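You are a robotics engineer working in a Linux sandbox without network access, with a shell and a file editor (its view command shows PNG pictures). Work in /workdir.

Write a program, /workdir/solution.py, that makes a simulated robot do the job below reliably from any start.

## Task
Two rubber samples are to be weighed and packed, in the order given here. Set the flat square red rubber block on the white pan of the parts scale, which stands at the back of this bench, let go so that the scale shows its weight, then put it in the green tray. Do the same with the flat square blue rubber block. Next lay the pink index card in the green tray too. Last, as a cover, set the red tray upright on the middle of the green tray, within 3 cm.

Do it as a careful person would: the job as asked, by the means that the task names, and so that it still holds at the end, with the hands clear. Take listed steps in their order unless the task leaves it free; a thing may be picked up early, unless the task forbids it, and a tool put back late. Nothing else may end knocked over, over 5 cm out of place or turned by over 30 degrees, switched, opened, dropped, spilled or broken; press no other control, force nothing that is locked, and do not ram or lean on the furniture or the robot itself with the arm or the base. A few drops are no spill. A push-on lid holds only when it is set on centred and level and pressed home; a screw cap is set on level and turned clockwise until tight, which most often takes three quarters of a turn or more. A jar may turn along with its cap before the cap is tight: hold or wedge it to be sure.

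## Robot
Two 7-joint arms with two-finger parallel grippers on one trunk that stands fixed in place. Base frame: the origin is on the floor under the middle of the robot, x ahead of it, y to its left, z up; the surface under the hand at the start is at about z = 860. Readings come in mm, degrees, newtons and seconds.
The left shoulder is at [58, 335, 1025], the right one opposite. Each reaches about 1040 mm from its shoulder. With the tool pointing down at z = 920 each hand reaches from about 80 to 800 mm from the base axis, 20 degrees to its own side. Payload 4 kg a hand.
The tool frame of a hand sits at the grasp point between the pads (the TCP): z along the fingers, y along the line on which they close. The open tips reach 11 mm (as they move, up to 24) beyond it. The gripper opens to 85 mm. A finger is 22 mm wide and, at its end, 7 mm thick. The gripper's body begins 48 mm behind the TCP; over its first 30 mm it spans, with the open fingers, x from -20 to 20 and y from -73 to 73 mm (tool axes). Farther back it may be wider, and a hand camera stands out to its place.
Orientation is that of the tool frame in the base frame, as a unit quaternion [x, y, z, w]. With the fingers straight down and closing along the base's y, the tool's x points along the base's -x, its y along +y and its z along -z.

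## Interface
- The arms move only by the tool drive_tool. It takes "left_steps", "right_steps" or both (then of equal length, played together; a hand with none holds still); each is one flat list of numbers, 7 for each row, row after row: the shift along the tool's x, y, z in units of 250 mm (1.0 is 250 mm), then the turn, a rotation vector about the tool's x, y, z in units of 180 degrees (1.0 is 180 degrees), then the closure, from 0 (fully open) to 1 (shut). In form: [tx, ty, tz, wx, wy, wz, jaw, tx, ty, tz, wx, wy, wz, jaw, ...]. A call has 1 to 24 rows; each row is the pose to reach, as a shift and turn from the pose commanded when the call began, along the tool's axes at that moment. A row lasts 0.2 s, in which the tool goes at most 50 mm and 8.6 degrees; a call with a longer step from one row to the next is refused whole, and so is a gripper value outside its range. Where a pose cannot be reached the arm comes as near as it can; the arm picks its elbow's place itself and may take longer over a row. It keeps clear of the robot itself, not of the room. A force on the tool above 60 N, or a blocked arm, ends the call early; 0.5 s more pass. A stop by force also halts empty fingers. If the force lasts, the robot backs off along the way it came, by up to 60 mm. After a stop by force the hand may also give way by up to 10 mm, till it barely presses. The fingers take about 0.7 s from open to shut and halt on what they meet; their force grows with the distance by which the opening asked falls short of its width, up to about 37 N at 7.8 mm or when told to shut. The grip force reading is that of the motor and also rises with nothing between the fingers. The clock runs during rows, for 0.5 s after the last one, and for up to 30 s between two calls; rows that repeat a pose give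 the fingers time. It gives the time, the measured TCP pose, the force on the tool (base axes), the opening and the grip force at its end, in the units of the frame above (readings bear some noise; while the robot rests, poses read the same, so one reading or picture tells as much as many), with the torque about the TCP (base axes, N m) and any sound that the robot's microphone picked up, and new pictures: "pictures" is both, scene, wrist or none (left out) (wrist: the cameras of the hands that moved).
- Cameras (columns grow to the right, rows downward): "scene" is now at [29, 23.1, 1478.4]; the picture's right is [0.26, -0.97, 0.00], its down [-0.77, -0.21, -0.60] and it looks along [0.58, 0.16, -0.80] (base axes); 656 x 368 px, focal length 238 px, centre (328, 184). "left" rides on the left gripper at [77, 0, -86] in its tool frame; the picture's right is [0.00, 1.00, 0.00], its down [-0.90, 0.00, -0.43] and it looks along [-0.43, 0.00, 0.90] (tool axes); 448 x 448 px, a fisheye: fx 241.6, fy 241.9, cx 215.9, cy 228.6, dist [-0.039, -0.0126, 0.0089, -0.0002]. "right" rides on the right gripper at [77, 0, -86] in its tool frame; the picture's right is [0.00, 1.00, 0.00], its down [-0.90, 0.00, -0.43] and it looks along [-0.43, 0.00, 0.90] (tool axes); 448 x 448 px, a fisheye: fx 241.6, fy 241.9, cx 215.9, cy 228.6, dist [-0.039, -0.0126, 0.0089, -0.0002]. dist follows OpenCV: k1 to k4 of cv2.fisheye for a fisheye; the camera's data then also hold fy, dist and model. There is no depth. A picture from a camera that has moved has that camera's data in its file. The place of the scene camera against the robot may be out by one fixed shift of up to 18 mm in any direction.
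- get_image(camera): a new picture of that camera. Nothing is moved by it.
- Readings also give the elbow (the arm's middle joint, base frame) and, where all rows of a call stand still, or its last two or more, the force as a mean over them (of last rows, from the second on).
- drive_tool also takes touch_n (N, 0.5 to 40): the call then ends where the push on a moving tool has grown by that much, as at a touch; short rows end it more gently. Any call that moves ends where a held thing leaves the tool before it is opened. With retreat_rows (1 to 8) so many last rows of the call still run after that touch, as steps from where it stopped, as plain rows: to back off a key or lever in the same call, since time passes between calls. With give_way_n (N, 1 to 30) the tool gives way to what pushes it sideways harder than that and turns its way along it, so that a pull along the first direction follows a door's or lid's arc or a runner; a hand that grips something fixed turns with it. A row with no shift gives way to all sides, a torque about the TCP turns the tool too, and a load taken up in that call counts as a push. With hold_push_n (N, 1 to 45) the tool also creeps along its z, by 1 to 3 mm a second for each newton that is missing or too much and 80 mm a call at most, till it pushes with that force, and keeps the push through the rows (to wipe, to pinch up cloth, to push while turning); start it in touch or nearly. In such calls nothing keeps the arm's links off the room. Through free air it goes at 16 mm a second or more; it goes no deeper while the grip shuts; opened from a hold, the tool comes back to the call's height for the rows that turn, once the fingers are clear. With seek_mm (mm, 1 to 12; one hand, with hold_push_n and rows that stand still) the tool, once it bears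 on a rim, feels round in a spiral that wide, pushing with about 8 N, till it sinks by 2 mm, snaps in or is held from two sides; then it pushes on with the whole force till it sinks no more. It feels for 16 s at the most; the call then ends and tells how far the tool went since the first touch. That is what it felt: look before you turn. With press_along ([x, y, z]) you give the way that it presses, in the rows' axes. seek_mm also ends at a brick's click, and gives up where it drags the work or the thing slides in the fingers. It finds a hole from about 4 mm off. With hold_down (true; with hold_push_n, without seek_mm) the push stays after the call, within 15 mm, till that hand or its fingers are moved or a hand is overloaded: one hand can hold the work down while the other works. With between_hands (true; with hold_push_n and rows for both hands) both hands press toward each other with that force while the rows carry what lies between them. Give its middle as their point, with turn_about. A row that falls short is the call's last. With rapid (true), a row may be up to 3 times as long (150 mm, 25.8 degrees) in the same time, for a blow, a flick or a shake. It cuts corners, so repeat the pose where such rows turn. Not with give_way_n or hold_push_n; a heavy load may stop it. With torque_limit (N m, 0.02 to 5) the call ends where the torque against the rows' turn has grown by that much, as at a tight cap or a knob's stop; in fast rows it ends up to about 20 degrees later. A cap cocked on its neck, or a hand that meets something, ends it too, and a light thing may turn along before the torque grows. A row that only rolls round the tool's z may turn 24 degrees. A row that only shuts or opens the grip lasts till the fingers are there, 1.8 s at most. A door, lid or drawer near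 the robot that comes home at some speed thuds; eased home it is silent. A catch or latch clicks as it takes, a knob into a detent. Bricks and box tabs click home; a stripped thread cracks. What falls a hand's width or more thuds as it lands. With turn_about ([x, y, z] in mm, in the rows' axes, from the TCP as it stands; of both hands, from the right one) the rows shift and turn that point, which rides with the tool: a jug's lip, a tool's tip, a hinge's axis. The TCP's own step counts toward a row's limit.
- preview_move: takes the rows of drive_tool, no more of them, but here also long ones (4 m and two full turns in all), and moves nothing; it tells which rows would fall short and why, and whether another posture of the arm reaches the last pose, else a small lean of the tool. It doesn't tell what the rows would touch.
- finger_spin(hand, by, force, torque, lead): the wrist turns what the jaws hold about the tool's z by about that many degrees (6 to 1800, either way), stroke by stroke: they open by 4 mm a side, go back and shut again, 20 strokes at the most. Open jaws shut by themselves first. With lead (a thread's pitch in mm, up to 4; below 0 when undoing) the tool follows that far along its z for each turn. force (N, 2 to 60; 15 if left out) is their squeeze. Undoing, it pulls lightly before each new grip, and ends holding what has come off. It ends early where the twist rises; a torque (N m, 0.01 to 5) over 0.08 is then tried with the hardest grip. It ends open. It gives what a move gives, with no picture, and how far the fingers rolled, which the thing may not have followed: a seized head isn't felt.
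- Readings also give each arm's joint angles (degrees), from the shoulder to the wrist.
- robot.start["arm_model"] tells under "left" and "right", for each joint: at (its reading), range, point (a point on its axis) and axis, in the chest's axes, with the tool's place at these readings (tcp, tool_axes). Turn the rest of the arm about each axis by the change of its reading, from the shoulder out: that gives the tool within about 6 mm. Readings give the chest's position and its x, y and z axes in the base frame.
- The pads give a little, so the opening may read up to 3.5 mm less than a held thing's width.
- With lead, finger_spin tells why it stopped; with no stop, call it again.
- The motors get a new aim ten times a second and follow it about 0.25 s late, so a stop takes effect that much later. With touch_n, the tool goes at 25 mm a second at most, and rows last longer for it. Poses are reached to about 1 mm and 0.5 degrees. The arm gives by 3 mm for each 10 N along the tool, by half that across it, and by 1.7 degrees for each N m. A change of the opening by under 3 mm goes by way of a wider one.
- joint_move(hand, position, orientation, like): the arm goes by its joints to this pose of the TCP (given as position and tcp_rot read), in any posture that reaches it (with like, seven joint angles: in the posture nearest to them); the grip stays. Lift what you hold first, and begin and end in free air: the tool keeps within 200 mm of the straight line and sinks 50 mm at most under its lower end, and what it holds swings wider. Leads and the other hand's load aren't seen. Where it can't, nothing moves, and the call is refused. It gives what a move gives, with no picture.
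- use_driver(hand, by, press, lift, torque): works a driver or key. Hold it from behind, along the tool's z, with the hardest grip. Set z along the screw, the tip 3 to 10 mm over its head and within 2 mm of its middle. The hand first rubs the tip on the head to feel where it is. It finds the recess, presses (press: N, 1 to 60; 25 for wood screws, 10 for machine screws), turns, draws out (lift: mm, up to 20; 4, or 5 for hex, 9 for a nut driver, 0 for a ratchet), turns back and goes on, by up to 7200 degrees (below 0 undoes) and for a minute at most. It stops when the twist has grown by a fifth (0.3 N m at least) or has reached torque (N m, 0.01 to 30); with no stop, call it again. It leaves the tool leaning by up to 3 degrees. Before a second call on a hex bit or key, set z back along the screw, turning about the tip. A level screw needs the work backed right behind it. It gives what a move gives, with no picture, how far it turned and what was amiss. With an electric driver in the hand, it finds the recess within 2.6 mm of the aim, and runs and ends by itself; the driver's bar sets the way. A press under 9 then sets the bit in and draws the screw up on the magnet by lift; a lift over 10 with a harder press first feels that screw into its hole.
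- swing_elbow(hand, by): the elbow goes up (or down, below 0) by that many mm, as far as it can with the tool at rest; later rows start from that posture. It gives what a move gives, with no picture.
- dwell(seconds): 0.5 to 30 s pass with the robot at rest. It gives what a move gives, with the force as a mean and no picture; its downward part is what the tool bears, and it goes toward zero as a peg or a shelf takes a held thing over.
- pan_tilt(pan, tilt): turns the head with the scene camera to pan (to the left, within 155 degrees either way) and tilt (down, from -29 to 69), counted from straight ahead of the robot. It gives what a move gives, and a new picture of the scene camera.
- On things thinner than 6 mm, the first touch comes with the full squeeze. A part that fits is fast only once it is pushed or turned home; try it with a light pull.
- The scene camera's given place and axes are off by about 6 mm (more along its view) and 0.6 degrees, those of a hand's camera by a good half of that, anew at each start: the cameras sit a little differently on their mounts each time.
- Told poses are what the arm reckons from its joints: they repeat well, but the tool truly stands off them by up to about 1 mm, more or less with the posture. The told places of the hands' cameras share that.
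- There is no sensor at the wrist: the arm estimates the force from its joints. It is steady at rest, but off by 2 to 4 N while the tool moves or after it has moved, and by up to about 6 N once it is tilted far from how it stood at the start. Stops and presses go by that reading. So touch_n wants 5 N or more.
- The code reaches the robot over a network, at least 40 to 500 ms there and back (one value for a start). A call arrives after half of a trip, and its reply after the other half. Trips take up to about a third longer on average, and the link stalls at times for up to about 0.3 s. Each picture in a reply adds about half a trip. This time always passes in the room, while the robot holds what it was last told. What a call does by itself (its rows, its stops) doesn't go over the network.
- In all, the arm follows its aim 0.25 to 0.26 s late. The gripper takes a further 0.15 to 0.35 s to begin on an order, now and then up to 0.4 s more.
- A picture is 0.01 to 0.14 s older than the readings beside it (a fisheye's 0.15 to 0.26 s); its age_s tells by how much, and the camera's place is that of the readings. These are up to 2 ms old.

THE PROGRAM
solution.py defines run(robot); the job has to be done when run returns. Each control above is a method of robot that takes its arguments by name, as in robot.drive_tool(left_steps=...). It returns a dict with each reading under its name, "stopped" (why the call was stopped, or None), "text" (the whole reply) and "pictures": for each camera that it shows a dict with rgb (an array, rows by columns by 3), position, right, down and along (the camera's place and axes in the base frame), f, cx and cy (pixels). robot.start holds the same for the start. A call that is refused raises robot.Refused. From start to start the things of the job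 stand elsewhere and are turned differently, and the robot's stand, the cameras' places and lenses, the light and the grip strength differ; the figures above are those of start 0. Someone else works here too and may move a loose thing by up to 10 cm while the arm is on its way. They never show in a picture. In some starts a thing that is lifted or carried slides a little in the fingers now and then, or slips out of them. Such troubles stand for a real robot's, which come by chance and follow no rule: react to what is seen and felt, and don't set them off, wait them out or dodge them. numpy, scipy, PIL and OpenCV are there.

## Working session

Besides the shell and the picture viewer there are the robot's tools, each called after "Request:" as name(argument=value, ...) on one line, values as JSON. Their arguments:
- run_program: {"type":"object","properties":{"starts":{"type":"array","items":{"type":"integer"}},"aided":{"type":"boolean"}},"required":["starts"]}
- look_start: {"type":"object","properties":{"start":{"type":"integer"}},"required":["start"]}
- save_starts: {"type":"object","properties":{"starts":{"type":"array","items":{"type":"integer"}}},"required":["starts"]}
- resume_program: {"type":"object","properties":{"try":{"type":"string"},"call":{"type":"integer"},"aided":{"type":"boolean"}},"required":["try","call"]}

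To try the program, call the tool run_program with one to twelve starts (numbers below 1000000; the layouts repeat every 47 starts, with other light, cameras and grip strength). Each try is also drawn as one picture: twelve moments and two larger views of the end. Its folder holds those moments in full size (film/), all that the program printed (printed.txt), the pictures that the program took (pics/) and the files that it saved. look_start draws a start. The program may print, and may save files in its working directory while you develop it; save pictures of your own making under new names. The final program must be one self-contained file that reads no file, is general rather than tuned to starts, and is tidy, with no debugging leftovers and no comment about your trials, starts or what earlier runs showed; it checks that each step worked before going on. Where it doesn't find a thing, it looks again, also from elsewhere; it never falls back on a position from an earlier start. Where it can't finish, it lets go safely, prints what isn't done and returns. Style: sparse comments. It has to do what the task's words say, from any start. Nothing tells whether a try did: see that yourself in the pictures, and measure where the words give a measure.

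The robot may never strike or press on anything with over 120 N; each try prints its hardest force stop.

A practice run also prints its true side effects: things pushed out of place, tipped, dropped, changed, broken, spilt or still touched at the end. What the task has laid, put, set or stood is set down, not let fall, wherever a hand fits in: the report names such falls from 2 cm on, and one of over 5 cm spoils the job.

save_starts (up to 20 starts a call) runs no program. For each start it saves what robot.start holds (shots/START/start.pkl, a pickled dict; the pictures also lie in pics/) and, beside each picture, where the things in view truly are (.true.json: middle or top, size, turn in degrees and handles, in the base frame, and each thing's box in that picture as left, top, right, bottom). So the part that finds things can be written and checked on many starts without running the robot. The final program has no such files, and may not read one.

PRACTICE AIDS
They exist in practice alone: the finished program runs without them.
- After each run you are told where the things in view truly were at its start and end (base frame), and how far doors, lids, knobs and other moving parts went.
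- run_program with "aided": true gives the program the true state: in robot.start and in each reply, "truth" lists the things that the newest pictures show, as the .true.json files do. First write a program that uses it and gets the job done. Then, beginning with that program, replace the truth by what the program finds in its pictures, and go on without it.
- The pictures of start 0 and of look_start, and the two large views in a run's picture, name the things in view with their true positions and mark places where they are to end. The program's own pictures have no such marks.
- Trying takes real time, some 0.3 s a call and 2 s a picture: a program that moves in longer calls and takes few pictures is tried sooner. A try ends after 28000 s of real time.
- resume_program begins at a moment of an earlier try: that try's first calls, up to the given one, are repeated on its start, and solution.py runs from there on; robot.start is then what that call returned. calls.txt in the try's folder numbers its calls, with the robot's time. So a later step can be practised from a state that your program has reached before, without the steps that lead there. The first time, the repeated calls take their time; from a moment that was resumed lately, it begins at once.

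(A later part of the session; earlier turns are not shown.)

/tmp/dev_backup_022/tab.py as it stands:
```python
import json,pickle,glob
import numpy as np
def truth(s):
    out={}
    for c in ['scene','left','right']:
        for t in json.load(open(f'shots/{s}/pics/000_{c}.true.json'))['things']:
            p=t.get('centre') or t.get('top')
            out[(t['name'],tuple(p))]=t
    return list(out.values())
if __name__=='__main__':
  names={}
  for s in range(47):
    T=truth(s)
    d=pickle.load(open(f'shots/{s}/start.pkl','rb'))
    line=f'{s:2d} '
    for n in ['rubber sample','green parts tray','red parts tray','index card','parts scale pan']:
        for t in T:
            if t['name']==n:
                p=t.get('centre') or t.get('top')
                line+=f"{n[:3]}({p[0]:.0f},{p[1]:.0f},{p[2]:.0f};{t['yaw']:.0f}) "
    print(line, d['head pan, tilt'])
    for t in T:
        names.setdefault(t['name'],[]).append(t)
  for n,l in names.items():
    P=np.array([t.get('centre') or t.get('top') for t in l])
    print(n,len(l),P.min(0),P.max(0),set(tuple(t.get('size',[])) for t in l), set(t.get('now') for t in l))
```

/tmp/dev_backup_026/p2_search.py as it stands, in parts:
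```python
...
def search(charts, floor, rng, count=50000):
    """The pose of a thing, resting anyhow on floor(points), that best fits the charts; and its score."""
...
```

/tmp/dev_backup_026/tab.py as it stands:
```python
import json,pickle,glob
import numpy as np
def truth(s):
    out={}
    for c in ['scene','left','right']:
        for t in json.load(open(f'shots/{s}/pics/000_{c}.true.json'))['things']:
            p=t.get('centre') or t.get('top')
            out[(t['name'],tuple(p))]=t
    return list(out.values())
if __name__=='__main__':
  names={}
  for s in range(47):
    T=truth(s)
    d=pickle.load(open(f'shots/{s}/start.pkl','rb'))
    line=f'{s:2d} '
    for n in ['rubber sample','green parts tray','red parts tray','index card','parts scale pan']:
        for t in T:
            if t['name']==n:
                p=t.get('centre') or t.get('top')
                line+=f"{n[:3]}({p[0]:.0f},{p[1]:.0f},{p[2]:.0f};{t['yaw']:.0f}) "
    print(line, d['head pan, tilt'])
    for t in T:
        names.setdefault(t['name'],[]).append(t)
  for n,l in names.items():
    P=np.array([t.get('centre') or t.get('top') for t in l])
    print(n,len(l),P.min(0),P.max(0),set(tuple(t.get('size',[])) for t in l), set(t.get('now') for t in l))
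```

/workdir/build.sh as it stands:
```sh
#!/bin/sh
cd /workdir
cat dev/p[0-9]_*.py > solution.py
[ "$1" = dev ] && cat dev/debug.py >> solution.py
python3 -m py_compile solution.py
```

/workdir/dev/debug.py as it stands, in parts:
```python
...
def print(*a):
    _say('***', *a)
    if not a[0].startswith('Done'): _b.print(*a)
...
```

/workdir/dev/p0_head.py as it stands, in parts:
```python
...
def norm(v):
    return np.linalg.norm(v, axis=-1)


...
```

```bash
cd /workdir && for d in runs/034_* runs/035_*; do echo "== $d"; grep -E '\*\*\*|FOUND' $d/dev.txt | cut -c1-150; done | head -230
```

```text
== runs/034_start955
  79.0 #41 *** Done confirm_weighed red block
  79.0 #41 *** FALSIFIED green tray (631.5,74.4,860.0 y75.6 t0.0) by 85
 106.5 #57 *** Setback: the green tray is no longer where it was.
 129.4 #66 FOUND green tray (716.4,75.5,860.0 y69.0 t0.0) up 1.00 err [-0.6  0.5  0.5] yaw -0.0 truetilt 0
 150.6 #75 FOUND red block (485.5,-255.8,898.0 y-80.8 t0.0) up 1.00 err [-0.5  1.2  0. ] yaw 0.2 truetilt 0
 179.7 #90 *** Setback: the red block slipped out of the fingers.
 202.0 #100 FOUND red block (562.5,-104.0,860.0 y92.5 t0.0) up 1.00 err [-0.5  1.   0. ] yaw 0.5 truetilt 0
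 233.4 #117 *** FORCED DROP red block (618.8,-43.4,903.1 y89.1 t1.0) opening 0.0
 234.7 #118 *** Setback: the red block slipped out of the fingers.
 257.6 #128 FOUND red block (570.1,-101.2,860.0 y-6.5 t0.0) up 1.00 err [0.1 0.8 0. ] yaw 0.5 truetilt 0
 315.4 #162 *** Done confirm_packed red block
 345.3 #179 *** FORCED DROP blue block (543.3,-11.6,907.8 y-21.7 t1.7) opening 0.0
 346.5 #180 *** Setback: the blue block slipped out of the fingers.
 367.4 #190 FOUND blue block (478.3,83.0,860.0 y173.1 t0.0) up 1.00 err [-0.7  1.   0. ] yaw 0.1 truetilt 0
 414.2 #216 *** Done confirm_weighed blue block
 444.8 #233 *** FORCED DROP blue block (705.3,44.1,910.1 y173.8 t0.4) opening 0.0
 446.0 #234 *** Setback: the blue block slipped out of the fingers.
 469.6 #244 FOUND blue block (687.2,28.9,881.7 y175.5 t54.2) up 0.59 err [-1.2  0.4  0.4] yaw -0.5 truetilt 51
 518.0 #268 *** Done confirm_packed blue block
 518.0 #268 *** FALSIFIED index card (403.8,287.5,860.0 y98.9 t0.0) by 78
 600.1 #315 *** Done confirm_packed index card
 600.1 #315 *** FALSIFIED red tray (432.7,-134.6,860.0 y17.6 t0.0) by 94
 634.4 #335 *** Setback: the red tray slipped out of the fingers.
 643.8 #339 FOUND red tray (497.1,-25.4,860.0 y25.7 t0.0) up 1.00 err [-0.9  0.6  0.5] yaw -0.3 truetilt 0
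 673.3 #355 *** FORCED DROP red tray (748.5,28.7,926.8 y68.4 t1.7) opening 0.0
 674.6 #356 *** Setback: the red tray slipped out of the fingers.
 699.9 #367 FOUND red tray (728.8,25.1,890.1 y-116.3 t0.0) up 1.00 err [-3.2  2.1 -4.4] yaw -0.3 truetilt 0
 741.8 #390 *** Done confirm_covered red tray
 744.0 #391 *** Done.
== runs/035_start969
  62.8 #32 *** FORCED DROP red block (716.4,96.7,903.0 y34.3 t0.9) opening 0.0
  64.0 #33 *** Setback: the red block slipped out of the fingers.
  85.9 #43 FOUND red block (812.8,152.6,860.0 y42.0 t0.0) up 1.00 err [-1.2 -0.4  0. ] yaw -0.0 truetilt 0
 120.0 #60 *** FORCED DROP red block (497.6,-239.9,944.8 y49.2 t0.3) opening 0.0
 121.3 #61 *** Setback: the red block slipped out of the fingers.
 148.9 #73 FOUND red block (581.6,-134.5,882.1 y154.5 t89.7) up 0.00 err [-0.9  0.3  0.1] yaw 0.5 truetilt 90
 219.1 #106 FOUND red block (595.7,48.5,875.8 y-10.2 t7.9) up -0.99 err [-0.4 -0.4 -0.2] yaw -0.2 truetilt 180
 294.5 #141 FOUND red block (597.9,45.7,882.3 y-41.5 t89.9) up 0.00 err [-0.4 -0.3  0.3] yaw -0.5 truetilt 90
 344.6 #168 *** Done confirm_weighed red block
 390.5 #193 *** Done confirm_packed red block
 390.5 #193 *** FALSIFIED blue block (357.7,205.0,860.0 y22.2 t0.0) by 45
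 440.1 #223 *** Done confirm_weighed blue block
 440.1 #223 *** FALSIFIED green tray (606.8,225.8,860.0 y-172.9 t0.0) by 56
 471.3 #240 *** FORCED DROP blue block (574.6,221.5,909.3 y96.8 t0.2) opening 0.0
 472.6 #241 *** Setback: the blue block slipped out of the fingers.
 494.2 #251 FOUND blue block (522.2,84.9,875.7 y50.8 t8.4) up -0.99 err [-0.9 -0.7 -0.2] yaw 0.8 truetilt 180
 546.7 #277 *** FORCED DROP blue block (461.1,88.3,935.6 y42.6 t42.4) opening 0.0
 548.0 #278 *** Setback: the blue block slipped out of the fingers.
 570.4 #288 FOUND blue block (479.0,82.2,875.4 y122.1 t1.7) up -1.00 err [-1.9 -0.6 -0.6] yaw -0.9 truetilt 180
 661.1 #329 FOUND blue block (587.4,56.9,881.9 y173.7 t88.3) up -0.03 err [-1.8  0.4 -0.4] yaw -16.3 truetilt 90
 725.1 #360 FOUND blue block (584.8,55.9,860.0 y170.0 t0.0) up 1.00 err [-0.2 -0.1  0. ] yaw 0.0 truetilt 0
 764.2 #383 *** Done confirm_packed blue block
 764.2 #383 *** FALSIFIED index card (537.7,309.6,860.0 y-162.5 t0.0) by 90
 764.2 #383 *** FALSIFIED green tray (550.4,142.9,860.0 y-166.7 t0.0) by 49
 826.5 #421 *** FORCED DROP index card (481.6,172.8,916.9 y134.0 t0.3) opening 66.5
 827.8 #422 *** Setback: the index card slipped out of the fingers.
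 834.8 #426 FOUND index card (431.0,191.9,860.0 y107.1 t0.0) up 1.00 err [-2.  -0.1  0. ] yaw 0.1 truetilt 0
 852.6 #435 *** nudge index card True cpu 2.2
 857.7 #438 FOUND index card (400.3,192.9,860.0 y107.8 t0.0) up 1.00 err [-0.7 -0.1  0. ] yaw -0.2 truetilt 0
 912.7 #472 *** FORCED DROP index card (556.4,185.4,916.6 y173.6 t0.2) opening 66.5
 913.9 #473 *** Setback: the index card slipped out of the fingers.
 934.5 #483 FOUND index card (511.1,175.2,897.5 y149.6 t0.0) up 1.00 err [-0.9  0.2  2.5] yaw 0.6 truetilt 0
 975.5 #507 *** Done confirm_packed index card
 975.5 #507 *** FALSIFIED green tray (536.5,131.6,860.0 y-165.1 t0.0) by 64
1004.7 #524 *** FORCED DROP red tray (477.8,110.8,911.2 y24.8 t0.3) opening 0.0
1006.0 #525 *** Setback: the red tray slipped out of the fingers.
1013.9 #529 FOUND red tray (466.8,31.9,860.0 y46.1 t0.0) up 1.00 err [-0.2 -1.1  0.5] yaw 0.1 truetilt 0
1055.3 #553 *** Done confirm_covered red tray
1057.4 #554 *** Done.
== runs/035_start972
  62.8 #32 *** FORCED DROP red block (608.1,-23.4,902.5 y30.3 t0.7) opening 0.0
  63.9 #33 *** Setback: the red block slipped out of the fingers.
  84.3 #43 FOUND red block (680.0,58.6,860.0 y121.0 t0.0) up 1.00 err [-1.  -0.4  0. ] yaw 0.0 truetilt 0
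 127.3 #69 *** Done confirm_weighed red block
 166.6 #93 *** Done confirm_packed red block
 198.0 #110 *** FORCED DROP blue block (483.4,-255.3,929.2 y119.7 t0.1) opening 0.0
 199.2 #111 *** Setback: the blue block slipped out of the fingers.
 218.8 #121 FOUND blue block (488.0,-202.8,898.0 y27.6 t0.0) up 1.00 err [-1.  -0.8  0. ] yaw -0.4 truetilt 0
 246.8 #137 *** FORCED DROP blue block (484.9,-254.6,928.0 y39.9 t0.3) opening 0.0
 248.0 #138 *** Setback: the blue block slipped out of the fingers.
 267.7 #148 FOUND blue block (487.5,-217.8,898.0 y30.9 t0.0) up 1.00 err [-0.5 -0.8  0. ] yaw -0.1 truetilt 0
 304.9 #172 *** Done confirm_weighed blue block
 345.7 #197 *** Done confirm_packed blue block
 416.3 #239 *** Done confirm_packed index card
 443.8 #255 *** FORCED DROP red tray (497.4,112.6,909.9 y79.5 t0.5) opening 0.0
 444.9 #256 *** Setback: the red tray slipped out of the fingers.
 451.6 #260 FOUND red tray (425.4,104.6,860.0 y59.3 t0.0) up 1.00 err [-1.6 -0.4  0.5] yaw 0.3 truetilt 0
 488.2 #283 *** Done confirm_covered red tray
 490.3 #284 *** Done.
== runs/035_start974
  34.7 #16 *** FALSIFIED red block (879.0,192.9,860.0 y41.1 t0.0) by 94
  76.2 #37 *** FORCED DROP red block (540.2,-153.1,912.0 y14.6 t0.3) opening 0.0
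  77.5 #38 *** Setback: the red block slipped out of the fingers.
  99.7 #48 FOUND red block (601.2,-61.3,860.0 y-69.2 t0.0) up 1.00 err [-0.8 -0.3  0. ] yaw -0.2 truetilt 0
 145.6 #74 *** Done confirm_weighed red block
 176.9 #91 *** FORCED DROP red block (613.8,-30.8,909.2 y18.6 t2.1) opening 0.0
 178.2 #92 *** Setback: the red block slipped out of the fingers.
 201.5 #102 FOUND red block (578.4,-60.4,860.0 y1.4 t0.0) up 1.00 err [-0.6 -0.4  0. ] yaw 0.4 truetilt 0
 241.7 #125 *** Done confirm_packed red block
 289.0 #151 *** Done confirm_weighed blue block
 320.5 #167 *** Setback: the blue block slipped out of the fingers.
 343.8 #177 FOUND blue block (496.1,-122.0,860.0 y91.7 t0.0) up 1.00 err [-0.9 -1.   0. ] yaw -0.3 truetilt 0
 379.1 #195 *** FORCED DROP blue block (514.0,29.9,908.8 y-176.6 t1.1) opening 0.0
 380.5 #196 *** Setback: the blue block slipped out of the fingers.
 404.3 #207 FOUND blue block (503.1,3.0,860.0 y-10.3 t0.0) up 1.00 err [-0.9 -1.   0. ] yaw -0.3 truetilt 0
 434.9 #223 *** FORCED DROP blue block (560.3,75.1,909.0 y37.1 t0.2) opening 0.0
 436.2 #224 *** Setback: the blue block slipped out of the fingers.
 459.3 #234 FOUND blue block (586.0,67.5,887.6 y14.8 t20.3) up -0.94 err [-1.7 -0.   0.1] yaw -2.2 truetilt 159
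 459.3 #235 *** nudge blue block False cpu 0.0
 544.1 #270 FOUND blue block (495.6,200.5,881.1 y145.5 t89.3) up 0.01 err [-1.4 -0.3 -0.8] yaw 25.5 truetilt 90
 594.4 #294 *** Done confirm_packed blue block
 594.4 #294 *** FALSIFIED index card (287.6,234.0,860.0 y70.2 t0.0) by 88
 673.1 #338 *** FORCED DROP index card (458.7,134.5,914.4 y60.5 t0.4) opening 66.5
 674.5 #339 *** Setback: the index card slipped out of the fingers.
 684.8 #344 FOUND index card (401.7,163.9,860.0 y70.8 t0.0) up 1.00 err [-2.3 -0.1  0. ] yaw -0.2 truetilt 0
 749.2 #380 *** FORCED DROP index card (403.9,170.7,908.5 y59.6 t0.1) opening 66.5
 750.5 #381 *** Setback: the index card slipped out of the fingers.
 760.2 #385 FOUND index card (391.0,267.6,860.0 y81.8 t0.0) up 1.00 err [-1.  -0.4  0. ] yaw -0.2 truetilt 0
 799.8 #408 *** Done confirm_packed index card
 832.8 #425 *** FORCED DROP red tray (536.8,18.7,911.3 y-158.1 t0.4) opening 0.0
 834.1 #426 *** Setback: the red tray slipped out of the fingers.
 843.0 #430 FOUND red tray (426.9,-17.6,860.0 y1.7 t0.0) up 1.00 err [-2.1 -0.6  0.5] yaw -0.3 truetilt 0
 870.8 #446 *** FORCED DROP red tray (566.0,30.6,925.1 y29.1 t0.2) opening 0.0
 872.1 #447 *** Setback: the red tray slipped out of the fingers.
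 896.4 #457 FOUND red tray (497.5,23.7,880.1 y5.0 t16.0) up 0.96 err [-2.1  2.2 -4. ] yaw 0.0 truetilt 15
 938.9 #480 *** Done confirm_covered red tray
 941.2 #481 *** Done.
== runs/035_start978
  34.2 #16 *** FALSIFIED red block (938.0,63.6,860.0 y84.7 t0.0) by 72
 181.5 #69 FOUND red block (868.8,82.6,860.0 y170.1 t0.0) up 1.00 err [-1.2  0.6  0. ] yaw 0.1 truetilt 0
 218.0 #87 *** FORCED DROP red block (535.6,-254.6,928.1 y99.4 t0.2) opening 0.0
 219.3 #88 *** Setback: the red block slipped out of the fingers.
 242.0 #98 FOUND red block (552.3,-214.8,898.0 y-157.4 t0.0) up 1.00 err [-0.7  0.2  0. ] yaw 0.6 truetilt 0
 273.7 #114 *** FORCED DROP red block (535.5,-255.3,927.9 y-130.4 t0.4) opening 0.0
 275.0 #115 *** Setback: the red block slipped out of the fingers.
 296.6 #125 FOUND red block (541.3,-240.1,898.0 y-134.6 t0.0) up 1.00 err [0.3 0.9 0. ] yaw 0.4 truetilt 0
 337.6 #149 *** Done confirm_weighed red block
 381.4 #173 *** Done confirm_packed red block
 420.0 #192 *** FORCED DROP blue block (562.6,-171.2,913.8 y150.3 t2.5) opening 0.0
 421.4 #193 *** Setback: the blue block slipped out of the fingers.
 449.1 #204 FOUND blue block (576.5,-98.5,860.0 y143.1 t0.0) up 1.00 err [-0.5  0.5  0. ] yaw 0.1 truetilt 0
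 480.0 #220 *** FORCED DROP blue block (551.2,-196.0,911.7 y147.2 t0.4) opening 0.0
 481.3 #221 *** Setback: the blue block slipped out of the fingers.
 503.0 #231 FOUND blue block (579.0,-96.6,860.0 y55.5 t0.0) up 1.00 err [0.  0.4 0. ] yaw 0.5 truetilt 0
 550.3 #259 *** Done confirm_weighed blue block
 596.0 #283 *** Done confirm_packed blue block
 665.0 #323 *** Done confirm_packed index card
 665.0 #323 *** FALSIFIED red tray (521.8,-16.5,860.0 y98.9 t0.0) by 55
 701.0 #343 *** FORCED DROP red tray (618.9,138.9,908.7 y114.2 t0.1) opening 0.0
 702.3 #344 *** Setback: the red tray slipped out of the fingers.
 710.8 #348 FOUND red tray (531.2,88.7,860.0 y112.3 t0.0) up 1.00 err [-0.8 -0.3  0.5] yaw 0.3 truetilt 0
 739.2 #364 *** FORCED DROP red tray (661.0,159.3,910.6 y112.7 t0.2) opening 0.0
 740.6 #365 *** Setback: the red tray slipped out of the fingers.
 749.5 #369 FOUND red tray (561.6,105.8,860.0 y112.2 t0.0) up 1.00 err [-0.4 -0.2  0.5] yaw 0.2 truetilt 0
 791.0 #392 *** Done confirm_covered red tray
 793.3 #393 *** Done.
== runs/035_start979
  32.0 #16 *** FALSIFIED red block (861.5,80.9,860.0 y49.8 t0.0) by 97
 170.5 #69 FOUND red block (875.2,177.1,860.0 y-132.2 t0.0) up 1.00 err [-1.8  1.1  0. ] yaw -0.2 truetilt 0
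 200.2 #86 *** FORCED DROP red block (752.4,86.6,908.3 y-143.2 t1.8) opening 0.0
 201.4 #87 *** Setback: the red block slipped out of the fingers.
 241.3 #104 FOUND red block (834.6,152.9,860.0 y-134.6 t0.0) up 1.00 err [-1.4  0.9  0. ] yaw 0.4 truetilt 0
 286.9 #130 *** Done confirm_weighed red block
 286.9 #130 *** FALSIFIED green tray (617.9,182.8,860.0 y74.3 t0.0) by 75
 314.1 #146 *** FORCED DROP red block (559.2,-79.1,912.2 y-173.1 t0.8) opening 0.0
 315.3 #147 *** Setback: the red block slipped out of the fingers.
 337.4 #157 FOUND red block (541.6,-182.9,898.0 y19.1 t0.0) up 1.00 err [-1.4  1.1  0. ] yaw 0.1 truetilt 0
 384.9 #185 *** Done confirm_packed red block
 384.9 #185 *** FALSIFIED blue block (279.8,293.0,860.0 y16.3 t0.0) by 83
 422.6 #207 *** FORCED DROP blue block (513.2,-70.1,913.0 y-20.2 t1.9) opening 0.0
 423.8 #208 *** Setback: the blue block slipped out of the fingers.
 444.8 #218 FOUND blue block (547.2,-43.0,875.6 y139.5 t7.0) up -0.99 err [-1.   1.  -0.3] yaw -0.5 truetilt 180
 469.3 #226 *** nudge blue block False cpu 0.3
 469.3 #226 *** Setback: no grasp on the blue block is in reach.
 494.0 #237 FOUND blue block (547.3,-43.2,876.0 y-40.7 t6.5) up -0.99 err [-0.9  0.7  0. ] yaw -0.7 truetilt 180
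 576.3 #272 FOUND blue block (563.5,-32.2,881.8 y100.0 t88.9) up -0.02 err [-1.6  1.2 -0.4] yaw 0.0 truetilt 90
 641.1 #303 FOUND blue block (567.4,-31.6,860.0 y-30.2 t0.0) up 1.00 err [-0.6  1.4  0. ] yaw -0.2 truetilt 0
 670.2 #319 *** FORCED DROP blue block (541.9,-161.0,914.4 y-45.2 t0.2) opening 0.0
 671.5 #320 *** Setback: the blue block slipped out of the fingers.
 691.7 #330 FOUND blue block (559.0,-61.0,860.0 y56.4 t0.0) up 1.00 err [-1.  1.  0.] yaw -0.6 truetilt 0
 742.4 #361 *** Done confirm_weighed blue block
 782.5 #385 *** Done confirm_packed blue block
 846.5 #421 *** FORCED DROP index card (559.6,212.2,910.2 y86.7 t0.1) opening 66.6
 847.7 #422 *** Setback: the index card slipped out of the fingers.
 856.5 #426 FOUND index card (517.5,309.4,860.0 y89.9 t0.0) up 1.00 err [-1.5  1.4  0. ] yaw -0.1 truetilt 0
 908.4 #459 *** FORCED DROP index card (645.4,114.1,915.9 y83.0 t0.1) opening 66.6
 909.6 #460 *** Setback: the index card slipped out of the fingers.
 931.9 #470 FOUND index card (556.0,203.9,860.0 y82.6 t0.0) up 1.00 err [-2.   0.9  0. ] yaw -0.4 truetilt 0
1001.2 #511 *** Done confirm_packed index card
1001.2 #511 *** FALSIFIED green tray (603.8,146.8,860.0 y68.0 t0.0) by 53
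1028.5 #527 *** FORCED DROP red tray (547.7,196.7,911.5 y66.1 t0.3) opening 0.0
1029.7 #528 *** Setback: the red tray slipped out of the fingers.
1036.8 #532 FOUND red tray (487.8,117.1,860.0 y61.2 t0.0) up 1.00 err [-1.2  0.1  0.5] yaw 0.2 truetilt 0
1072.8 #555 *** Done confirm_covered red tray
1074.9 #556 *** Done.
== runs/035_start980
  75.3 #33 *** FORCED DROP red block (491.5,-233.5,942.6 y41.1 t0.1) opening 0.0
  76.7 #34 *** Setback: the red block slipped out of the fingers.
  99.4 #44 FOUND red block (543.4,-147.9,878.5 y141.9 t42.7) up 0.73 err [-1.1  0.5 -2.7] yaw -0.1 truetilt 41
 152.4 #69 *** Done confirm_weighed red block
 152.4 #69 *** FALSIFIED green tray (655.2,-27.1,860.0 y41.3 t0.0) by 94
 206.4 #97 *** Done confirm_packed red block
 242.5 #114 *** FORCED DROP blue block (474.8,56.4,909.8 y51.7 t1.5) opening 0.0
 244.0 #115 *** Setback: the blue block slipped out of the fingers.
 270.7 #126 FOUND blue block (513.8,107.9,873.7 y-111.3 t1.8) up -1.00 err [-0.3  1.1 -2.3] yaw -0.3 truetilt 180
 352.0 #160 FOUND blue block (422.8,168.2,880.3 y78.4 t88.7) up 0.02 err [-1.   0.8 -1.6] yaw -0.6 truetilt 90
 388.8 #176 *** FORCED DROP blue block (424.9,167.6,924.3 y70.3 t71.5) opening 0.0
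 390.2 #177 *** Setback: the blue block slipped out of the fingers.
 421.7 #189 FOUND blue block (422.3,168.3,879.1 y-103.5 t88.8) up 0.02 err [-1.5  1.1 -2.7] yaw 0.5 truetilt 90
 492.5 #220 FOUND blue block (428.4,165.0,860.0 y153.2 t0.0) up 1.00 err [ 0.4 -0.   0. ] yaw 0.2 truetilt 0
 543.5 #246 *** Done confirm_weighed blue block
 591.1 #270 *** Done confirm_packed blue block
 664.1 #305 *** FORCED DROP index card (604.5,75.5,917.5 y38.6 t0.4) opening 66.4
 665.5 #306 *** Setback: the index card slipped out of the fingers.
 675.0 #310 FOUND index card (537.1,162.1,860.0 y50.1 t0.0) up 1.00 err [-0.9  1.1  0. ] yaw 0.1 truetilt 0
 738.6 #343 *** FORCED DROP index card (616.6,58.3,915.8 y36.6 t0.0) opening 66.4
 740.1 #344 *** Setback: the index card slipped out of the fingers.
 764.6 #354 FOUND index card (556.8,141.5,860.0 y-142.5 t0.0) up 1.00 err [-0.2  0.5  0. ] yaw 0.5 truetilt 0
 790.2 #363 *** nudge index card True cpu 2.2
 796.4 #366 FOUND index card (530.8,162.0,860.0 y37.7 t0.0) up 1.00 err [-0.2  1.   0. ] yaw -0.3 truetilt 0
 822.5 #379 *** Setback: the index card slipped out of the fingers.
 833.9 #384 FOUND index card (543.0,269.1,860.0 y69.2 t0.0) up 1.00 err [-0.   1.1  0. ] yaw 0.2 truetilt 0
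 908.3 #424 *** Done confirm_packed index card
 941.4 #440 *** FORCED DROP red tray (543.7,51.8,925.3 y38.8 t0.3) opening 0.0
 942.9 #441 *** Setback: the red tray slipped out of the fingers.
 967.1 #451 FOUND red tray (535.6,62.9,889.4 y-141.2 t0.0) up 1.00 err [-2.4  1.9 -5.1] yaw -0.2 truetilt 0
1001.5 #467 *** FORCED DROP red tray (618.9,4.1,925.5 y-143.7 t0.5) opening 0.0
1003.0 #468 *** Setback: the red tray slipped out of the fingers.
1029.2 #478 FOUND red tray (558.4,46.0,889.5 y38.2 t0.0) up 1.00 err [-2.6  2.  -5. ] yaw 0.2 truetilt 0
```

View /workdir/runs/035_start979/film.png

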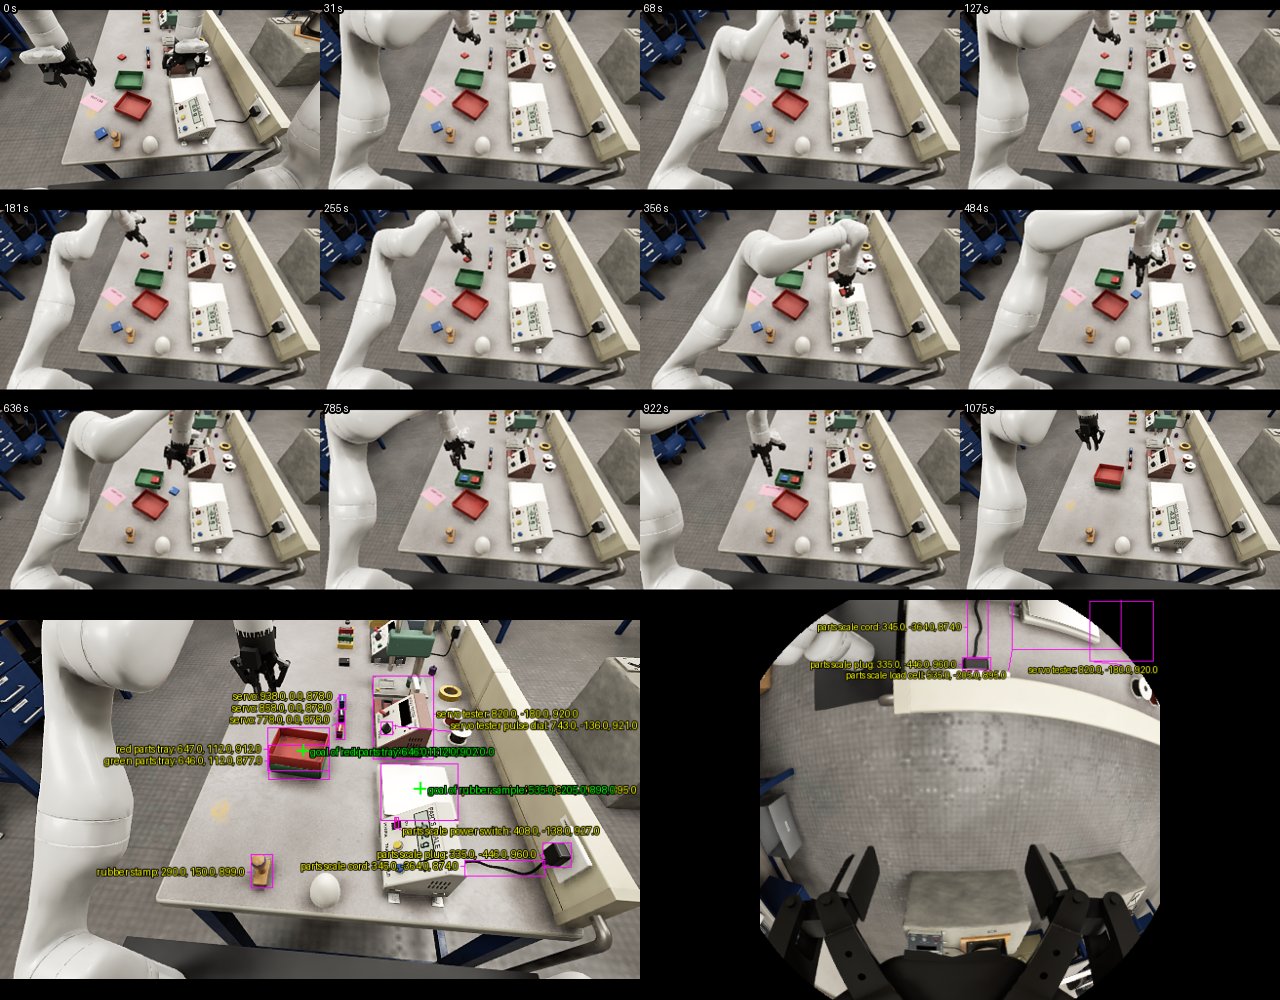

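```bash
cd /workdir && sed -n 1,40p runs/035_start978/dev.txt | cut -c1-200; echo; sed -n 1,45p runs/035_start979/dev.txt | cut -c1-200; cat dev/lib.py
```

```text
  34.2 #16 survey cpu 5.0 [-1.83 -0.06  1.12  0.12 -0.07 -0.03] [  3.4   2.  -11.9  -0.4   0.3  -0.5] pan (534.9,-255.1,898.0 y-0.4 t0.0) edge 317.0
  34.2 #16    red block (868.2,82.3,860.0 y80.0 t0.0)
  34.2 #16    blue block (240.6,205.2,860.0 y69.6 t0.0)
  34.2 #16    index card (429.5,202.7,860.0 y122.6 t0.0)
  34.2 #16    green tray (724.3,164.5,860.0 y112.6 t0.0)
  34.2 #16    red tray (473.5,10.2,860.0 y116.5 t0.0)
  34.2 #16 *** FALSIFIED red block (938.0,63.6,860.0 y84.7 t0.0) by 72
  34.2 #16    ranked 5 [np.float64(19.9), np.float64(20.9), np.float64(22.8)]
  34.2 #17 grasp red block (929.0,64.4,886.6 y-5.3 t42.0) open 66   cost 0.0 cpu 0.3
  45.4 #20 track red block False (938.0,63.6,860.0 y84.7 t0.0) err [ 68.  -18.4   0. ] yaw 4.7 truetilt 0
  65.8 #29 examine red block [869.  83.] score 0.45 (868.4,82.5,859.9 y170.2 t0.4)
  86.2 #36 examine red block [816.   6.] score 0.44 (869.1,83.1,859.0 y-99.8 t0.5)
 106.6 #43 examine red block [ 903. -223.] score 0.27 (925.4,-247.3,877.3 y-19.0 t38.9)
 126.7 #50 examine red block [ 805. -225.] score 0.26 (925.2,-247.6,878.5 y-94.9 t38.0)
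 145.8 #57 examine red block [ 896. -276.] score 0.27 (924.2,-247.5,879.8 y-9.1 t38.0)
 181.5 #69 FOUND red block (868.8,82.6,860.0 y170.1 t0.0) up 1.00 err [-1.2  0.6  0. ] yaw 0.1 truetilt 0
 181.5 #69    ranked 5 [np.float64(2.3), np.float64(3.2), np.float64(4.3)]
 181.5 #70 grasp red block (862.1,83.8,887.5 y-9.9 t30.0) open 66   cost 0.0 cpu 0.4
 193.2 #74 track red block True (868.8,82.5,860.0 y170.0 t0.0) err [-1.2  0.5  0. ] yaw -0.0 truetilt 0
 196.7 #76 track red block True (868.6,82.4,860.0 y170.0 t0.0) err [-1.4  0.4  0. ] yaw -0.0 truetilt 0
 201.9 #79 lower ends 0.1 [-0.5, -0.8, -0.5] [18.4, 63.4, -0.7, 37.2, 6.5, 49.7, -11.7]
 206.5 #82 hold red block (868.1,82.5,888.2 y170.1 t0.9) err [-1.8  0.5 -1.9] yaw 0.1 truetilt 0 open 44.1
 206.5 #83 placement (533.6,-248.0,927.2 y-80.1 t31.0) thing (534.9,-255.1,898.0 y99.6 t0.0) cpu 0.1
 206.5 #83 route [862.  84. 918. 170.] [640. -25. 934.] [ 534. -248.  957.  100.] top 957 cpu 0.2
 218.0 #87 *** FORCED DROP red block (535.6,-254.6,928.1 y99.4 t0.2) opening 0.0
 219.3 #88 *** Setback: the red block slipped out of the fingers.
 242.0 #98 examine red block [ 551. -205.] score 0.77 (551.9,-214.9,897.6 y-157.1 t2.5)
 242.0 #98 FOUND red block (552.3,-214.8,898.0 y-157.4 t0.0) up 1.00 err [-0.7  0.2  0. ] yaw 0.6 truetilt 0
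 242.0 #98    ranked 5 [np.float64(0.8), np.float64(1.4), np.float64(1.8)]
 242.0 #99 grasp red block (550.8,-211.1,925.2 y-67.4 t17.0) open 66   cost 0.0 cpu 0.3
 252.7 #102 track red block True (552.5,-215.1,898.0 y-157.3 t0.0) err [-0.5 -0.1  0. ] yaw 0.7 truetilt 0
 256.1 #104 track red block True (552.3,-214.8,898.0 y-157.4 t0.0) err [-0.7  0.2  0. ] yaw 0.6 truetilt 0
 261.6 #107 lower ends 0.0 [-0.4, 0.3, -0.7] [37.3, 54.9, -22.2, 46.8, 13.6, 64.3, 15.1]
 266.6 #110 hold red block (551.4,-215.3,925.3 y-157.7 t1.1) err [-0.7  0.8 -1.7] yaw -0.7 truetilt 0 open 44.1
 266.6 #111 placement (532.5,-252.6,927.4 y-39.7 t16.1) thing (534.9,-255.1,898.0 y-130.4 t0.0) cpu 0.1
 266.6 #111 route [ 550. -212.  955.  113.] [ 541. -232.  955.] [ 533. -253.  957.  140.] top 957 cpu 0.1
 273.7 #114 *** FORCED DROP red block (535.5,-255.3,927.9 y-130.4 t0.4) opening 0.0
 275.0 #115 *** Setback: the red block slipped out of the fingers.
 296.6 #125 examine red block [ 538. -233.] score 0.81 (540.8,-239.8,897.4 y-134.1 t2.0)
 296.6 #125 FOUND red block (541.3,-240.1,898.0 y-134.6 t0.0) up 1.00 err [0.3 0.9 0. ] yaw 0.4 truetilt 0

  32.0 #16 survey cpu 5.4 [-0.29  4.72  0.73  0.19  0.14 -0.03] [  1.6   1.6 -10.3  -0.4   0.6  -0.2] pan (534.1,-204.5,898.0 y-0.4 t0.0) edge 369.0
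  32.0 #16    red block (874.9,176.8,860.0 y47.6 t0.0)
  32.0 #16    blue block (328.6,225.5,860.0 y33.1 t0.0)
  32.0 #16    index card (512.0,296.2,860.0 y57.2 t0.0)
  32.0 #16    green tray (644.8,112.7,860.0 y83.0 t0.0)
  32.0 #16    red tray (463.9,86.8,860.0 y59.6 t0.0)
  32.0 #16 *** FALSIFIED red block (861.5,80.9,860.0 y49.8 t0.0) by 97
  32.0 #16    ranked 5 [np.float64(11.0), np.float64(13.5), np.float64(14.1)]
  32.0 #17 grasp red block (856.4,85.3,887.5 y-40.2 t30.0) open 66   cost 0.0 cpu 0.4
  42.9 #20 track red block False (861.5,80.9,860.0 y49.8 t0.0) err [-15.5 -95.1   0. ] yaw 1.8 truetilt 0
  62.0 #29 examine red block [874. 175.] score 0.42 (875.3,177.1,858.5 y-132.0 t0.3)
  81.2 #36 examine red block [774.   2.] score 0.26 (777.8,-7.2,873.8 y177.2 t89.9)
 100.4 #43 examine red block [ 874. -167.] score 0.25 (924.7,-197.8,877.6 y85.9 t39.9)
 119.4 #50 examine red block [ 813. -168.] score 0.28 (924.9,-196.8,877.0 y89.1 t38.6)
 141.6 #58 examine red block [ 758. -111.] score 0.20 (779.1,-10.3,873.4 y60.3 t71.5)
 170.5 #69 FOUND red block (875.2,177.1,860.0 y-132.2 t0.0) up 1.00 err [-1.8  1.1  0. ] yaw -0.2 truetilt 0
 170.5 #69    ranked 5 [np.float64(2.5), np.float64(3.3), np.float64(4.4)]
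 170.5 #70 grasp red block (870.2,181.6,887.5 y-42.2 t30.0) open 66   cost 0.0 cpu 0.4
 181.4 #74 track red block True (875.2,177.8,860.0 y-132.3 t0.0) err [-1.8  1.8  0. ] yaw -0.3 truetilt 0
 184.5 #76 track red block True (875.0,177.7,860.0 y-132.3 t0.0) err [-2.   1.7  0. ] yaw -0.3 truetilt 0
 189.3 #79 lower ends 0.2 [-1.8, 0.0, 1.3] [0.4, 67.0, -14.0, 30.5, -6.3, 59.5, 41.1]
 193.8 #82 hold red block (874.1,177.2,887.9 y-132.1 t0.8) err [-1.8  2.2 -2.1] yaw -0.1 truetilt 0 open 44.2
 193.8 #83 placement (533.3,-197.0,927.7 y-80.2 t30.9) thing (534.1,-204.5,898.0 y-170.4 t0.0) cpu 0.1
 193.8 #83 route [869. 182. 918. 138.] [682.  10. 939.] [ 533. -197.  958.  100.] top 958 cpu 0.2
 200.2 #86 *** FORCED DROP red block (752.4,86.6,908.3 y-143.2 t1.8) opening 0.0
 201.4 #87 *** Setback: the red block slipped out of the fingers.
 223.0 #97 examine red block [778.   5.] score 0.26 (777.6,-7.3,873.5 y175.7 t88.9)
 241.3 #104 examine red block [834. 152.] score 0.72 (834.3,152.9,858.8 y-134.5 t2.0)
 241.3 #104 FOUND red block (834.6,152.9,860.0 y-134.6 t0.0) up 1.00 err [-1.4  0.9  0. ] yaw 0.4 truetilt 0
 241.3 #104    ranked 5 [np.float64(1.6), np.float64(2.4), np.float64(3.3)]
 241.3 #105 grasp red block (830.7,156.8,887.5 y-44.6 t24.0) open 66   cost 0.0 cpu 0.5
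 253.1 #109 track red block True (834.5,153.3,860.0 y-134.5 t0.0) err [-1.5  1.3  0. ] yaw 0.5 truetilt 0
 256.2 #111 track red block True (834.5,153.4,860.0 y-134.6 t0.0) err [-1.5  1.4  0. ] yaw 0.4 truetilt 0
 261.4 #114 lower ends -0.5 [0.3, 0.8, 0.2] [3.9, 63.7, -11.2, 35.0, -5.1, 62.5, 39.0]
 265.9 #117 hold red block (833.6,153.6,887.0 y-134.8 t2.0) err [-2.6  1.8 -3. ] yaw 0.2 truetilt 0 open 44.2
 265.9 #118 placement (533.2,-200.6,928.1 y-70.3 t22.0) thing (534.1,-204.5,898.0 y-160.4 t0.0) cpu 0.1
 265.9 #118 route [830. 158. 917. 135.] [662.  -5. 939.] [ 533. -201.  958.  110.] top 996 cpu 0.2
 274.3 #121 hold red block (533.6,-204.3,927.2 y-160.8 t0.4) err [-1.5  2.7 -2.8] yaw -0.8 truetilt 2 open 44.2
 274.3 #122 placement (533.5,-200.6,928.3 y-70.0 t21.6) thing (534.1,-204.5,898.0 y-160.4 t0.0) cpu 0.0
 277.9 #125    stop stopped in row 9 (left hand): the force on the tool changed by as much as was asked; the commanded pose now li [533.3, -200.9, 926.3] [-0.5, -0.1, 1.3] 44.2 []
 280.4 #125 lower ends -2.0 [-0.5, -0.1, 1.3] [38.5, 47.9, -12.4, 60.7, 0.1, 52.3, 25.0]
 286.9 #129 track red block True (534.4,-205.6,898.0 y-160.4 t0.0) err [-0.6  1.4  0. ] yaw -0.4 truetilt 0
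 286.9 #130 *** Done confirm_weighed red block
 286.9 #130 *** FALSIFIED green tray (617.9,182.8,860.0 y74.3 t0.0) by 75
 286.9 #130    ranked 5 [np.float64(1.4), np.float64(2.0), np.float64(2.9)]
import pickle, sys, time, glob, json
sys.path.insert(0,'dev')
from tab import truth
from PIL import Image
for f in sorted(glob.glob('dev/p[0-9]_*.py')): exec(open(f).read())
np.set_printoptions(precision=2,suppress=True,linewidth=200)
def mk():
    return [Thing('redb','red',(44,44,16),1),Thing('blueb','blue',(44,44,16),1),Thing('index card','pink',(127,76,2)),Thing('green parts tray','green',(150,120,35),6,4),Thing('red parts tray','red',(150,120,35),6,4)]
def true_poses(T):
    out={}
    for t in T:
        n=t['name']
        if n=='rubber sample':
            if t['centre'][0]>1100: continue
            n='redb' if t['centre'][0]>540 else 'blueb'
        if 'yaw' in t and 'centre' in t: out[n]=pose([*t['centre'][:2],t['foot_top_z'][0]],t['yaw'])
        if n=='parts scale pan': out[n]=pose(t['top'],t['yaw'])
    return out
def draw(view,items,sc=1):
    im=cv2.resize(view.raw.astype(np.uint8),None,fx=sc,fy=sc,interpolation=cv2.INTER_CUBIC)
    b=cv2.resize(view.blocked.astype(np.uint8),None,fx=sc,fy=sc)
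    cs,_=cv2.findContours(b,cv2.RETR_LIST,cv2.CHAIN_APPROX_NONE); cv2.drawContours(im,cs,-1,(255,160,0),1)
    for th,T in items:
        for u in outline(view,th,T)[1]: cv2.circle(im,tuple(((u+.5)*sc-.5).round().astype(int)),1,(0,255,255),-1)
    return im
def sheet(ims,cols,f='dev/m.png'):
    h=max(i.shape[0] for i in ims); w=max(i.shape[1] for i in ims)
    M=np.zeros((h*((len(ims)+cols-1)//cols),w*cols,3),np.uint8)
    for k,i in enumerate(ims):
        if i.ndim==2: i=np.dstack([i]*3)
        M[k//cols*h:k//cols*h+i.shape[0],k%cols*w:k%cols*w+i.shape[1]]=i
    Image.fromarray(M).save(f)
def load(run):
    return pickle.load(open(glob.glob(f'runs/{run}_*/log.pkl')[0] if len(str(run))==3 else f'runs/{run}/log.pkl','rb'))
class _Fake:
    start=pickle.load(open('shots/0/start.pkl','rb'))
def view_of(e,job=None):
    v=View(e['picture'],e['correction'],e['tool'],e['opening'])
    return v
def world_at(log,k):
    j=Job(_Fake()); th={t.name:t for t in j.world.things}
    for e in log[:k+1]:
        v=view_of(e)
        if e['held']: v.hide(th[e['held']],e['tool']@e['grip'])
        j.world.clutter.add(v); j.world.clutter.add_edge(v)
        for n,T in e['poses'].items(): th[n].pose=T
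        j.world.height_map()
    e=log[max(k,5)]
    for n,T in e['poses'].items(): th[n].pose=T
    j.world.pan=e['pan']
    return j
def hm(h,sc=4):
    im=cv2.applyColorMap(np.clip((h-BENCH)*255/140,0,255).astype(np.uint8)[::-1,::-1],cv2.COLORMAP_TURBO)[...,::-1]
    return cv2.resize(im,None,fx=sc,fy=sc,interpolation=cv2.INTER_NEAREST)
def edit(p,*pairs):
    s=open(p).read()
    for a,b in pairs:
        assert s.count(a)==1,(p,a,s.count(a))
        s=s.replace(a,b)
    open(p,'w').write(s)
```

```bash
cd /workdir && python3 - <<'E'
import glob,re,numpy as np
rows=[]
for f in sorted(glob.glob('runs/0[23]*/dev.txt')):
    pend=[]
    for l in open(f):
        m=re.search(r'examine (\w+ \w+) \[.*\] score ([\d.]+) \(([-\d.]+),([-\d.]+),([-\d.]+) y[-\d.]+ t([\d.]+)',l)
        if m: pend.append((m[1],float(m[2]),np.array([float(m[3]),float(m[4])]),float(m[6])))
        m=re.search(r'FOUND (\w+ \w+) \(([-\d.]+),([-\d.]+),([-\d.]+).*',l)
        if m:
            p=np.array([float(m[2]),float(m[3])])
            for n,s,q,t in pend: rows.append((n,s,np.linalg.norm(p-q)<30,f[5:-8],q,t))
            pend=[]
for n in sorted({r[0] for r in rows}):
    print(n,'true ',sorted(r[1] for r in rows if r[0]==n and r[2]))
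    print(n,'false',sorted((r[1],tuple(r[4].round().tolist())) for r in rows if r[0]==n and not r[2]))
print([(r[0],r[1],r[3],r[4]) for r in rows if r[2] and r[1]<0.5])
E
```

```text
blue block true  [0.56, 0.64, 0.64, 0.65, 0.66, 0.67, 0.67, 0.67, 0.68, 0.68, 0.69, 0.69, 0.69, 0.69, 0.69, 0.69, 0.69, 0.7, 0.7, 0.7, 0.7, 0.7, 0.71, 0.71, 0.71, 0.71, 0.71, 0.71, 0.71, 0.71, 0.71, 0.71, 0.72, 0.72, 0.72, 0.72, 0.72, 0.72, 0.72, 0.72, 0.72, 0.72, 0.73, 0.73, 0.73, 0.73, 0.73, 0.73, 0.73, 0.74, 0.74, 0.74, 0.74, 0.74, 0.75, 0.75, 0.76, 0.76, 0.77, 0.78]
blue block false []
index card true  [0.55, 0.6, 0.65, 0.65, 0.73, 0.76, 0.76, 0.77, 0.77, 0.77, 0.77, 0.77, 0.77, 0.78, 0.78, 0.78, 0.78, 0.78, 0.78, 0.78, 0.78, 0.78, 0.78, 0.78, 0.78, 0.79, 0.79, 0.79, 0.8, 0.8, 0.8, 0.8, 0.8, 0.81, 0.82, 0.82, 0.82, 0.83, 0.84, 0.85, 0.85, 0.86, 0.86, 0.86]
index card false []
red block true  [0.42, 0.43, 0.43, 0.44, 0.44, 0.44, 0.44, 0.45, 0.61, 0.63, 0.63, 0.64, 0.64, 0.64, 0.65, 0.65, 0.67, 0.67, 0.67, 0.67, 0.67, 0.67, 0.67, 0.68, 0.68, 0.68, 0.7, 0.7, 0.7, 0.71, 0.71, 0.71, 0.71, 0.71, 0.72, 0.72, 0.72, 0.72, 0.72, 0.72, 0.72, 0.73, 0.73, 0.73, 0.74, 0.74, 0.74, 0.74, 0.74, 0.74, 0.75, 0.75, 0.75, 0.75, 0.75, 0.75, 0.75, 0.76, 0.76, 0.76, 0.76, 0.76, 0.76, 0.77, 0.77, 0.77, 0.77, 0.77, 0.77, 0.77, 0.77, 0.77, 0.78, 0.78, 0.78, 0.78, 0.78, 0.79, 0.79, 0.79, 0.79, 0.79, 0.8, 0.81]
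red block false [(0.11, (754.0, -150.0)), (0.16, (674.0, -79.0)), (0.17, (574.0, -90.0)), (0.17, (680.0, -10.0)), (0.19, (600.0, -69.0)), (0.2, (601.0, 13.0)), (0.2, (779.0, -10.0)), (0.25, (777.0, 9.0)), (0.25, (924.0, -197.0)), (0.25, (925.0, -198.0)), (0.26, (685.0, -278.0)), (0.26, (778.0, -7.0)), (0.26, (778.0, -7.0)), (0.26, (924.0, -195.0)), (0.26, (925.0, -248.0)), (0.26, (926.0, -249.0)), (0.26, (929.0, -248.0)), (0.27, (778.0, -7.0)), (0.27, (808.0, 21.0)), (0.27, (923.0, -246.0)), (0.27, (924.0, -248.0)), (0.27, (924.0, -245.0)), (0.27, (925.0, -247.0)), (0.28, (807.0, 5.0)), (0.28, (925.0, -247.0)), (0.28, (925.0, -197.0)), (0.28, (925.0, -197.0)), (0.29, (707.0, -59.0))]
red tray true  [0.64, 0.64, 0.65, 0.7, 0.7, 0.7, 0.72]
red tray false []
[('red block', 0.44, '022_start956', array([828.6, 193.9])), ('red block', 0.44, '031_start956', array([828.9, 194.2])), ('red block', 0.44, '032_start978', array([868.1,  82.6])), ('red block', 0.43, '032_start978', array([868.9,  83. ])), ('red block', 0.43, '032_start979', array([875.7, 176.6])), ('red block', 0.45, '035_start978', array([868.4,  82.5])), ('red block', 0.44, '035_start978', array([869.1,  83.1])), ('red block', 0.42, '035_start979', array([875.3, 177.1]))]
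```

```bash
cd /workdir && cp -r dev /tmp/dev_backup_035 && ./build.sh && awk 'length>120{print FILENAME":"FNR": "length": "$0}' dev/p[0-9]_*.py; python3 - <<'E'
import ast,re,collections
src=open('/workdir/solution.py').read(); tree=ast.parse(src)
names=collections.Counter(re.findall(r'[A-Za-z_]\w*',src))
for n in ast.walk(tree):
    if isinstance(n,(ast.FunctionDef,ast.ClassDef)) and names[n.name]<2: print('unused def',n.name)
    if isinstance(n,ast.Attribute) and isinstance(n.ctx,ast.Store):
        loads=[m for m in ast.walk(tree) if isinstance(m,ast.Attribute) and m.attr==n.attr and isinstance(m.ctx,ast.Load)]
        if not loads: print('attr never read',n.attr,n.lineno)
for n in tree.body:
    if isinstance(n,ast.Assign):
        for m in ast.walk(n):
            if isinstance(m,ast.Name) and isinstance(m.ctx,ast.Store) and names[m.id]<2: print('unused const',m.id)
for f in ast.walk(tree):
    if isinstance(f,ast.FunctionDef):
        st={m.id for m in ast.walk(f) if isinstance(m,ast.Name) and isinstance(m.ctx,ast.Store)}|{a.arg for a in f.args.args}
        ld={m.id for m in ast.walk(f) if isinstance(m,ast.Name) and isinstance(m.ctx,ast.Load)}
        if st-ld-{'_','self'}: print('unused local',f.name,st-ld-{'_','self'})
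# undefined names
import builtins,symtable
g={n.name for n in tree.body if isinstance(n,(ast.FunctionDef,ast.ClassDef))}
ns={}; exec(src,ns)
def walk(t):
    for s in t.get_symbols():
        if s.is_global() and s.is_referenced() and s.get_name() not in ns and not hasattr(builtins,s.get_name()): print('undefined',t.get_name(),s.get_name())
    for c in t.get_children(): walk(c)
walk(symtable.symtable(src,'s','exec'))
E
```

```text
dev/p2_search.py:24: 121:             for low, high in (other.low, other.high), (other.low + other.wall, other.high - (other.wall, other.wall, 0)):
dev/p2_search.py:78: 121:             noise = rng.normal(size=(count * tries, 6)) * (0.4 + slack * 0.7) * rng.uniform(0.3, 1.5, (count * tries, 1))
dev/p2_search.py:84: 123:             middles[better], turns[better], scores[better] = moved[pick][better], turned[pick][better], trial[pick][better]
dev/p2_search.py:119: 121:             contrasts.append((ray @ T[:3, 2] / norm(ray) ** 2, 1 - np.percentile(saturation, 2) / np.median(saturation)))
dev/p3_arm.py:58: 121:         """Goes by the joints to tool coordinates in free air, and arrives with the elbow up and the shoulder unwound."""
dev/p3_arm.py:99: 123:             return "fall short" not in self.robot.preview_move(left_steps=rows_for(self.pose, poses, self.closure))["text"]
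dev/p4_plan.py:62: 123:             yield Grasp(T, T, tray.wall, opening, (side % 180 > 0) + (along / 12) ** 2 + (tilt / 20) ** 2 + (opening < 30))
dev/p4_plan.py:99: 122:     """Strokes with both fingertips on the thing's upper face, and their costs; a leaning thing is pressed at its foot."""
dev/p4_plan.py:112: 122:     """Strokes of the shut fingers, just above the rim, that push what juts out over it into the tray; and their costs."""
dev/p4_plan.py:119: 128:             ends = within_reach([wall @ pinch(np.array([x, along, 0]), np.array([0.0, sign, 0]), 0, 0) for x in (jut + 24, -1)])
dev/p4_plan.py:240: 124:             options = self.placements(thing, tools[i], inverse(grasp.after), targets, release_opening(grasp.width), heights)
dev/p4_plan.py:266: 126:         ranked = [(cost + (posture_cost(ends) + self.crowding(apply(ends, hand_points(opening)), heights, thing)).sum(), ends)
dev/p5_job.py:6: 122: SCALE_VANTAGES = np.array([[330, -150, 1090, 120, 0, 0], [380, -230, 1100, 190, 0, 0], [300, -60, 1100, 90, 0, 0]], float)
dev/p5_job.py:97: 123:             if view.share_without(thing) > 0.3 and thing.level and thing not in self.packed and not view.washes_out(thing):
dev/p5_job.py:225: 121:                     self.find_level(thing, view) or view.washes_out(thing) and self.find_level(thing, self.head_view())):
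dev/p5_job.py:333: 124:             plans += [(cost + DETOUR_COST, grasp, True) for cost, grasp in self.world.ranked_grasps(thing, grasps, aside())]
dev/p5_job.py:394: 123:         if obstructed or not -2.5 < self.arm.opening - grasp.width < (3 if np.allclose(grasp.before, grasp.after) else 18):
dev/p5_job.py:411: 122:         options = self.world.placements(self.held, self.arm.pose, self.grip, targets(), release_opening(self.grasp.width),
dev/p5_job.py:589: 121:         """Makes the next move toward a step, or finds that it is done. A thing that fell into place is set down anew."""
unused local blind_parts {'part'}
undefined top a
undefined top b
```

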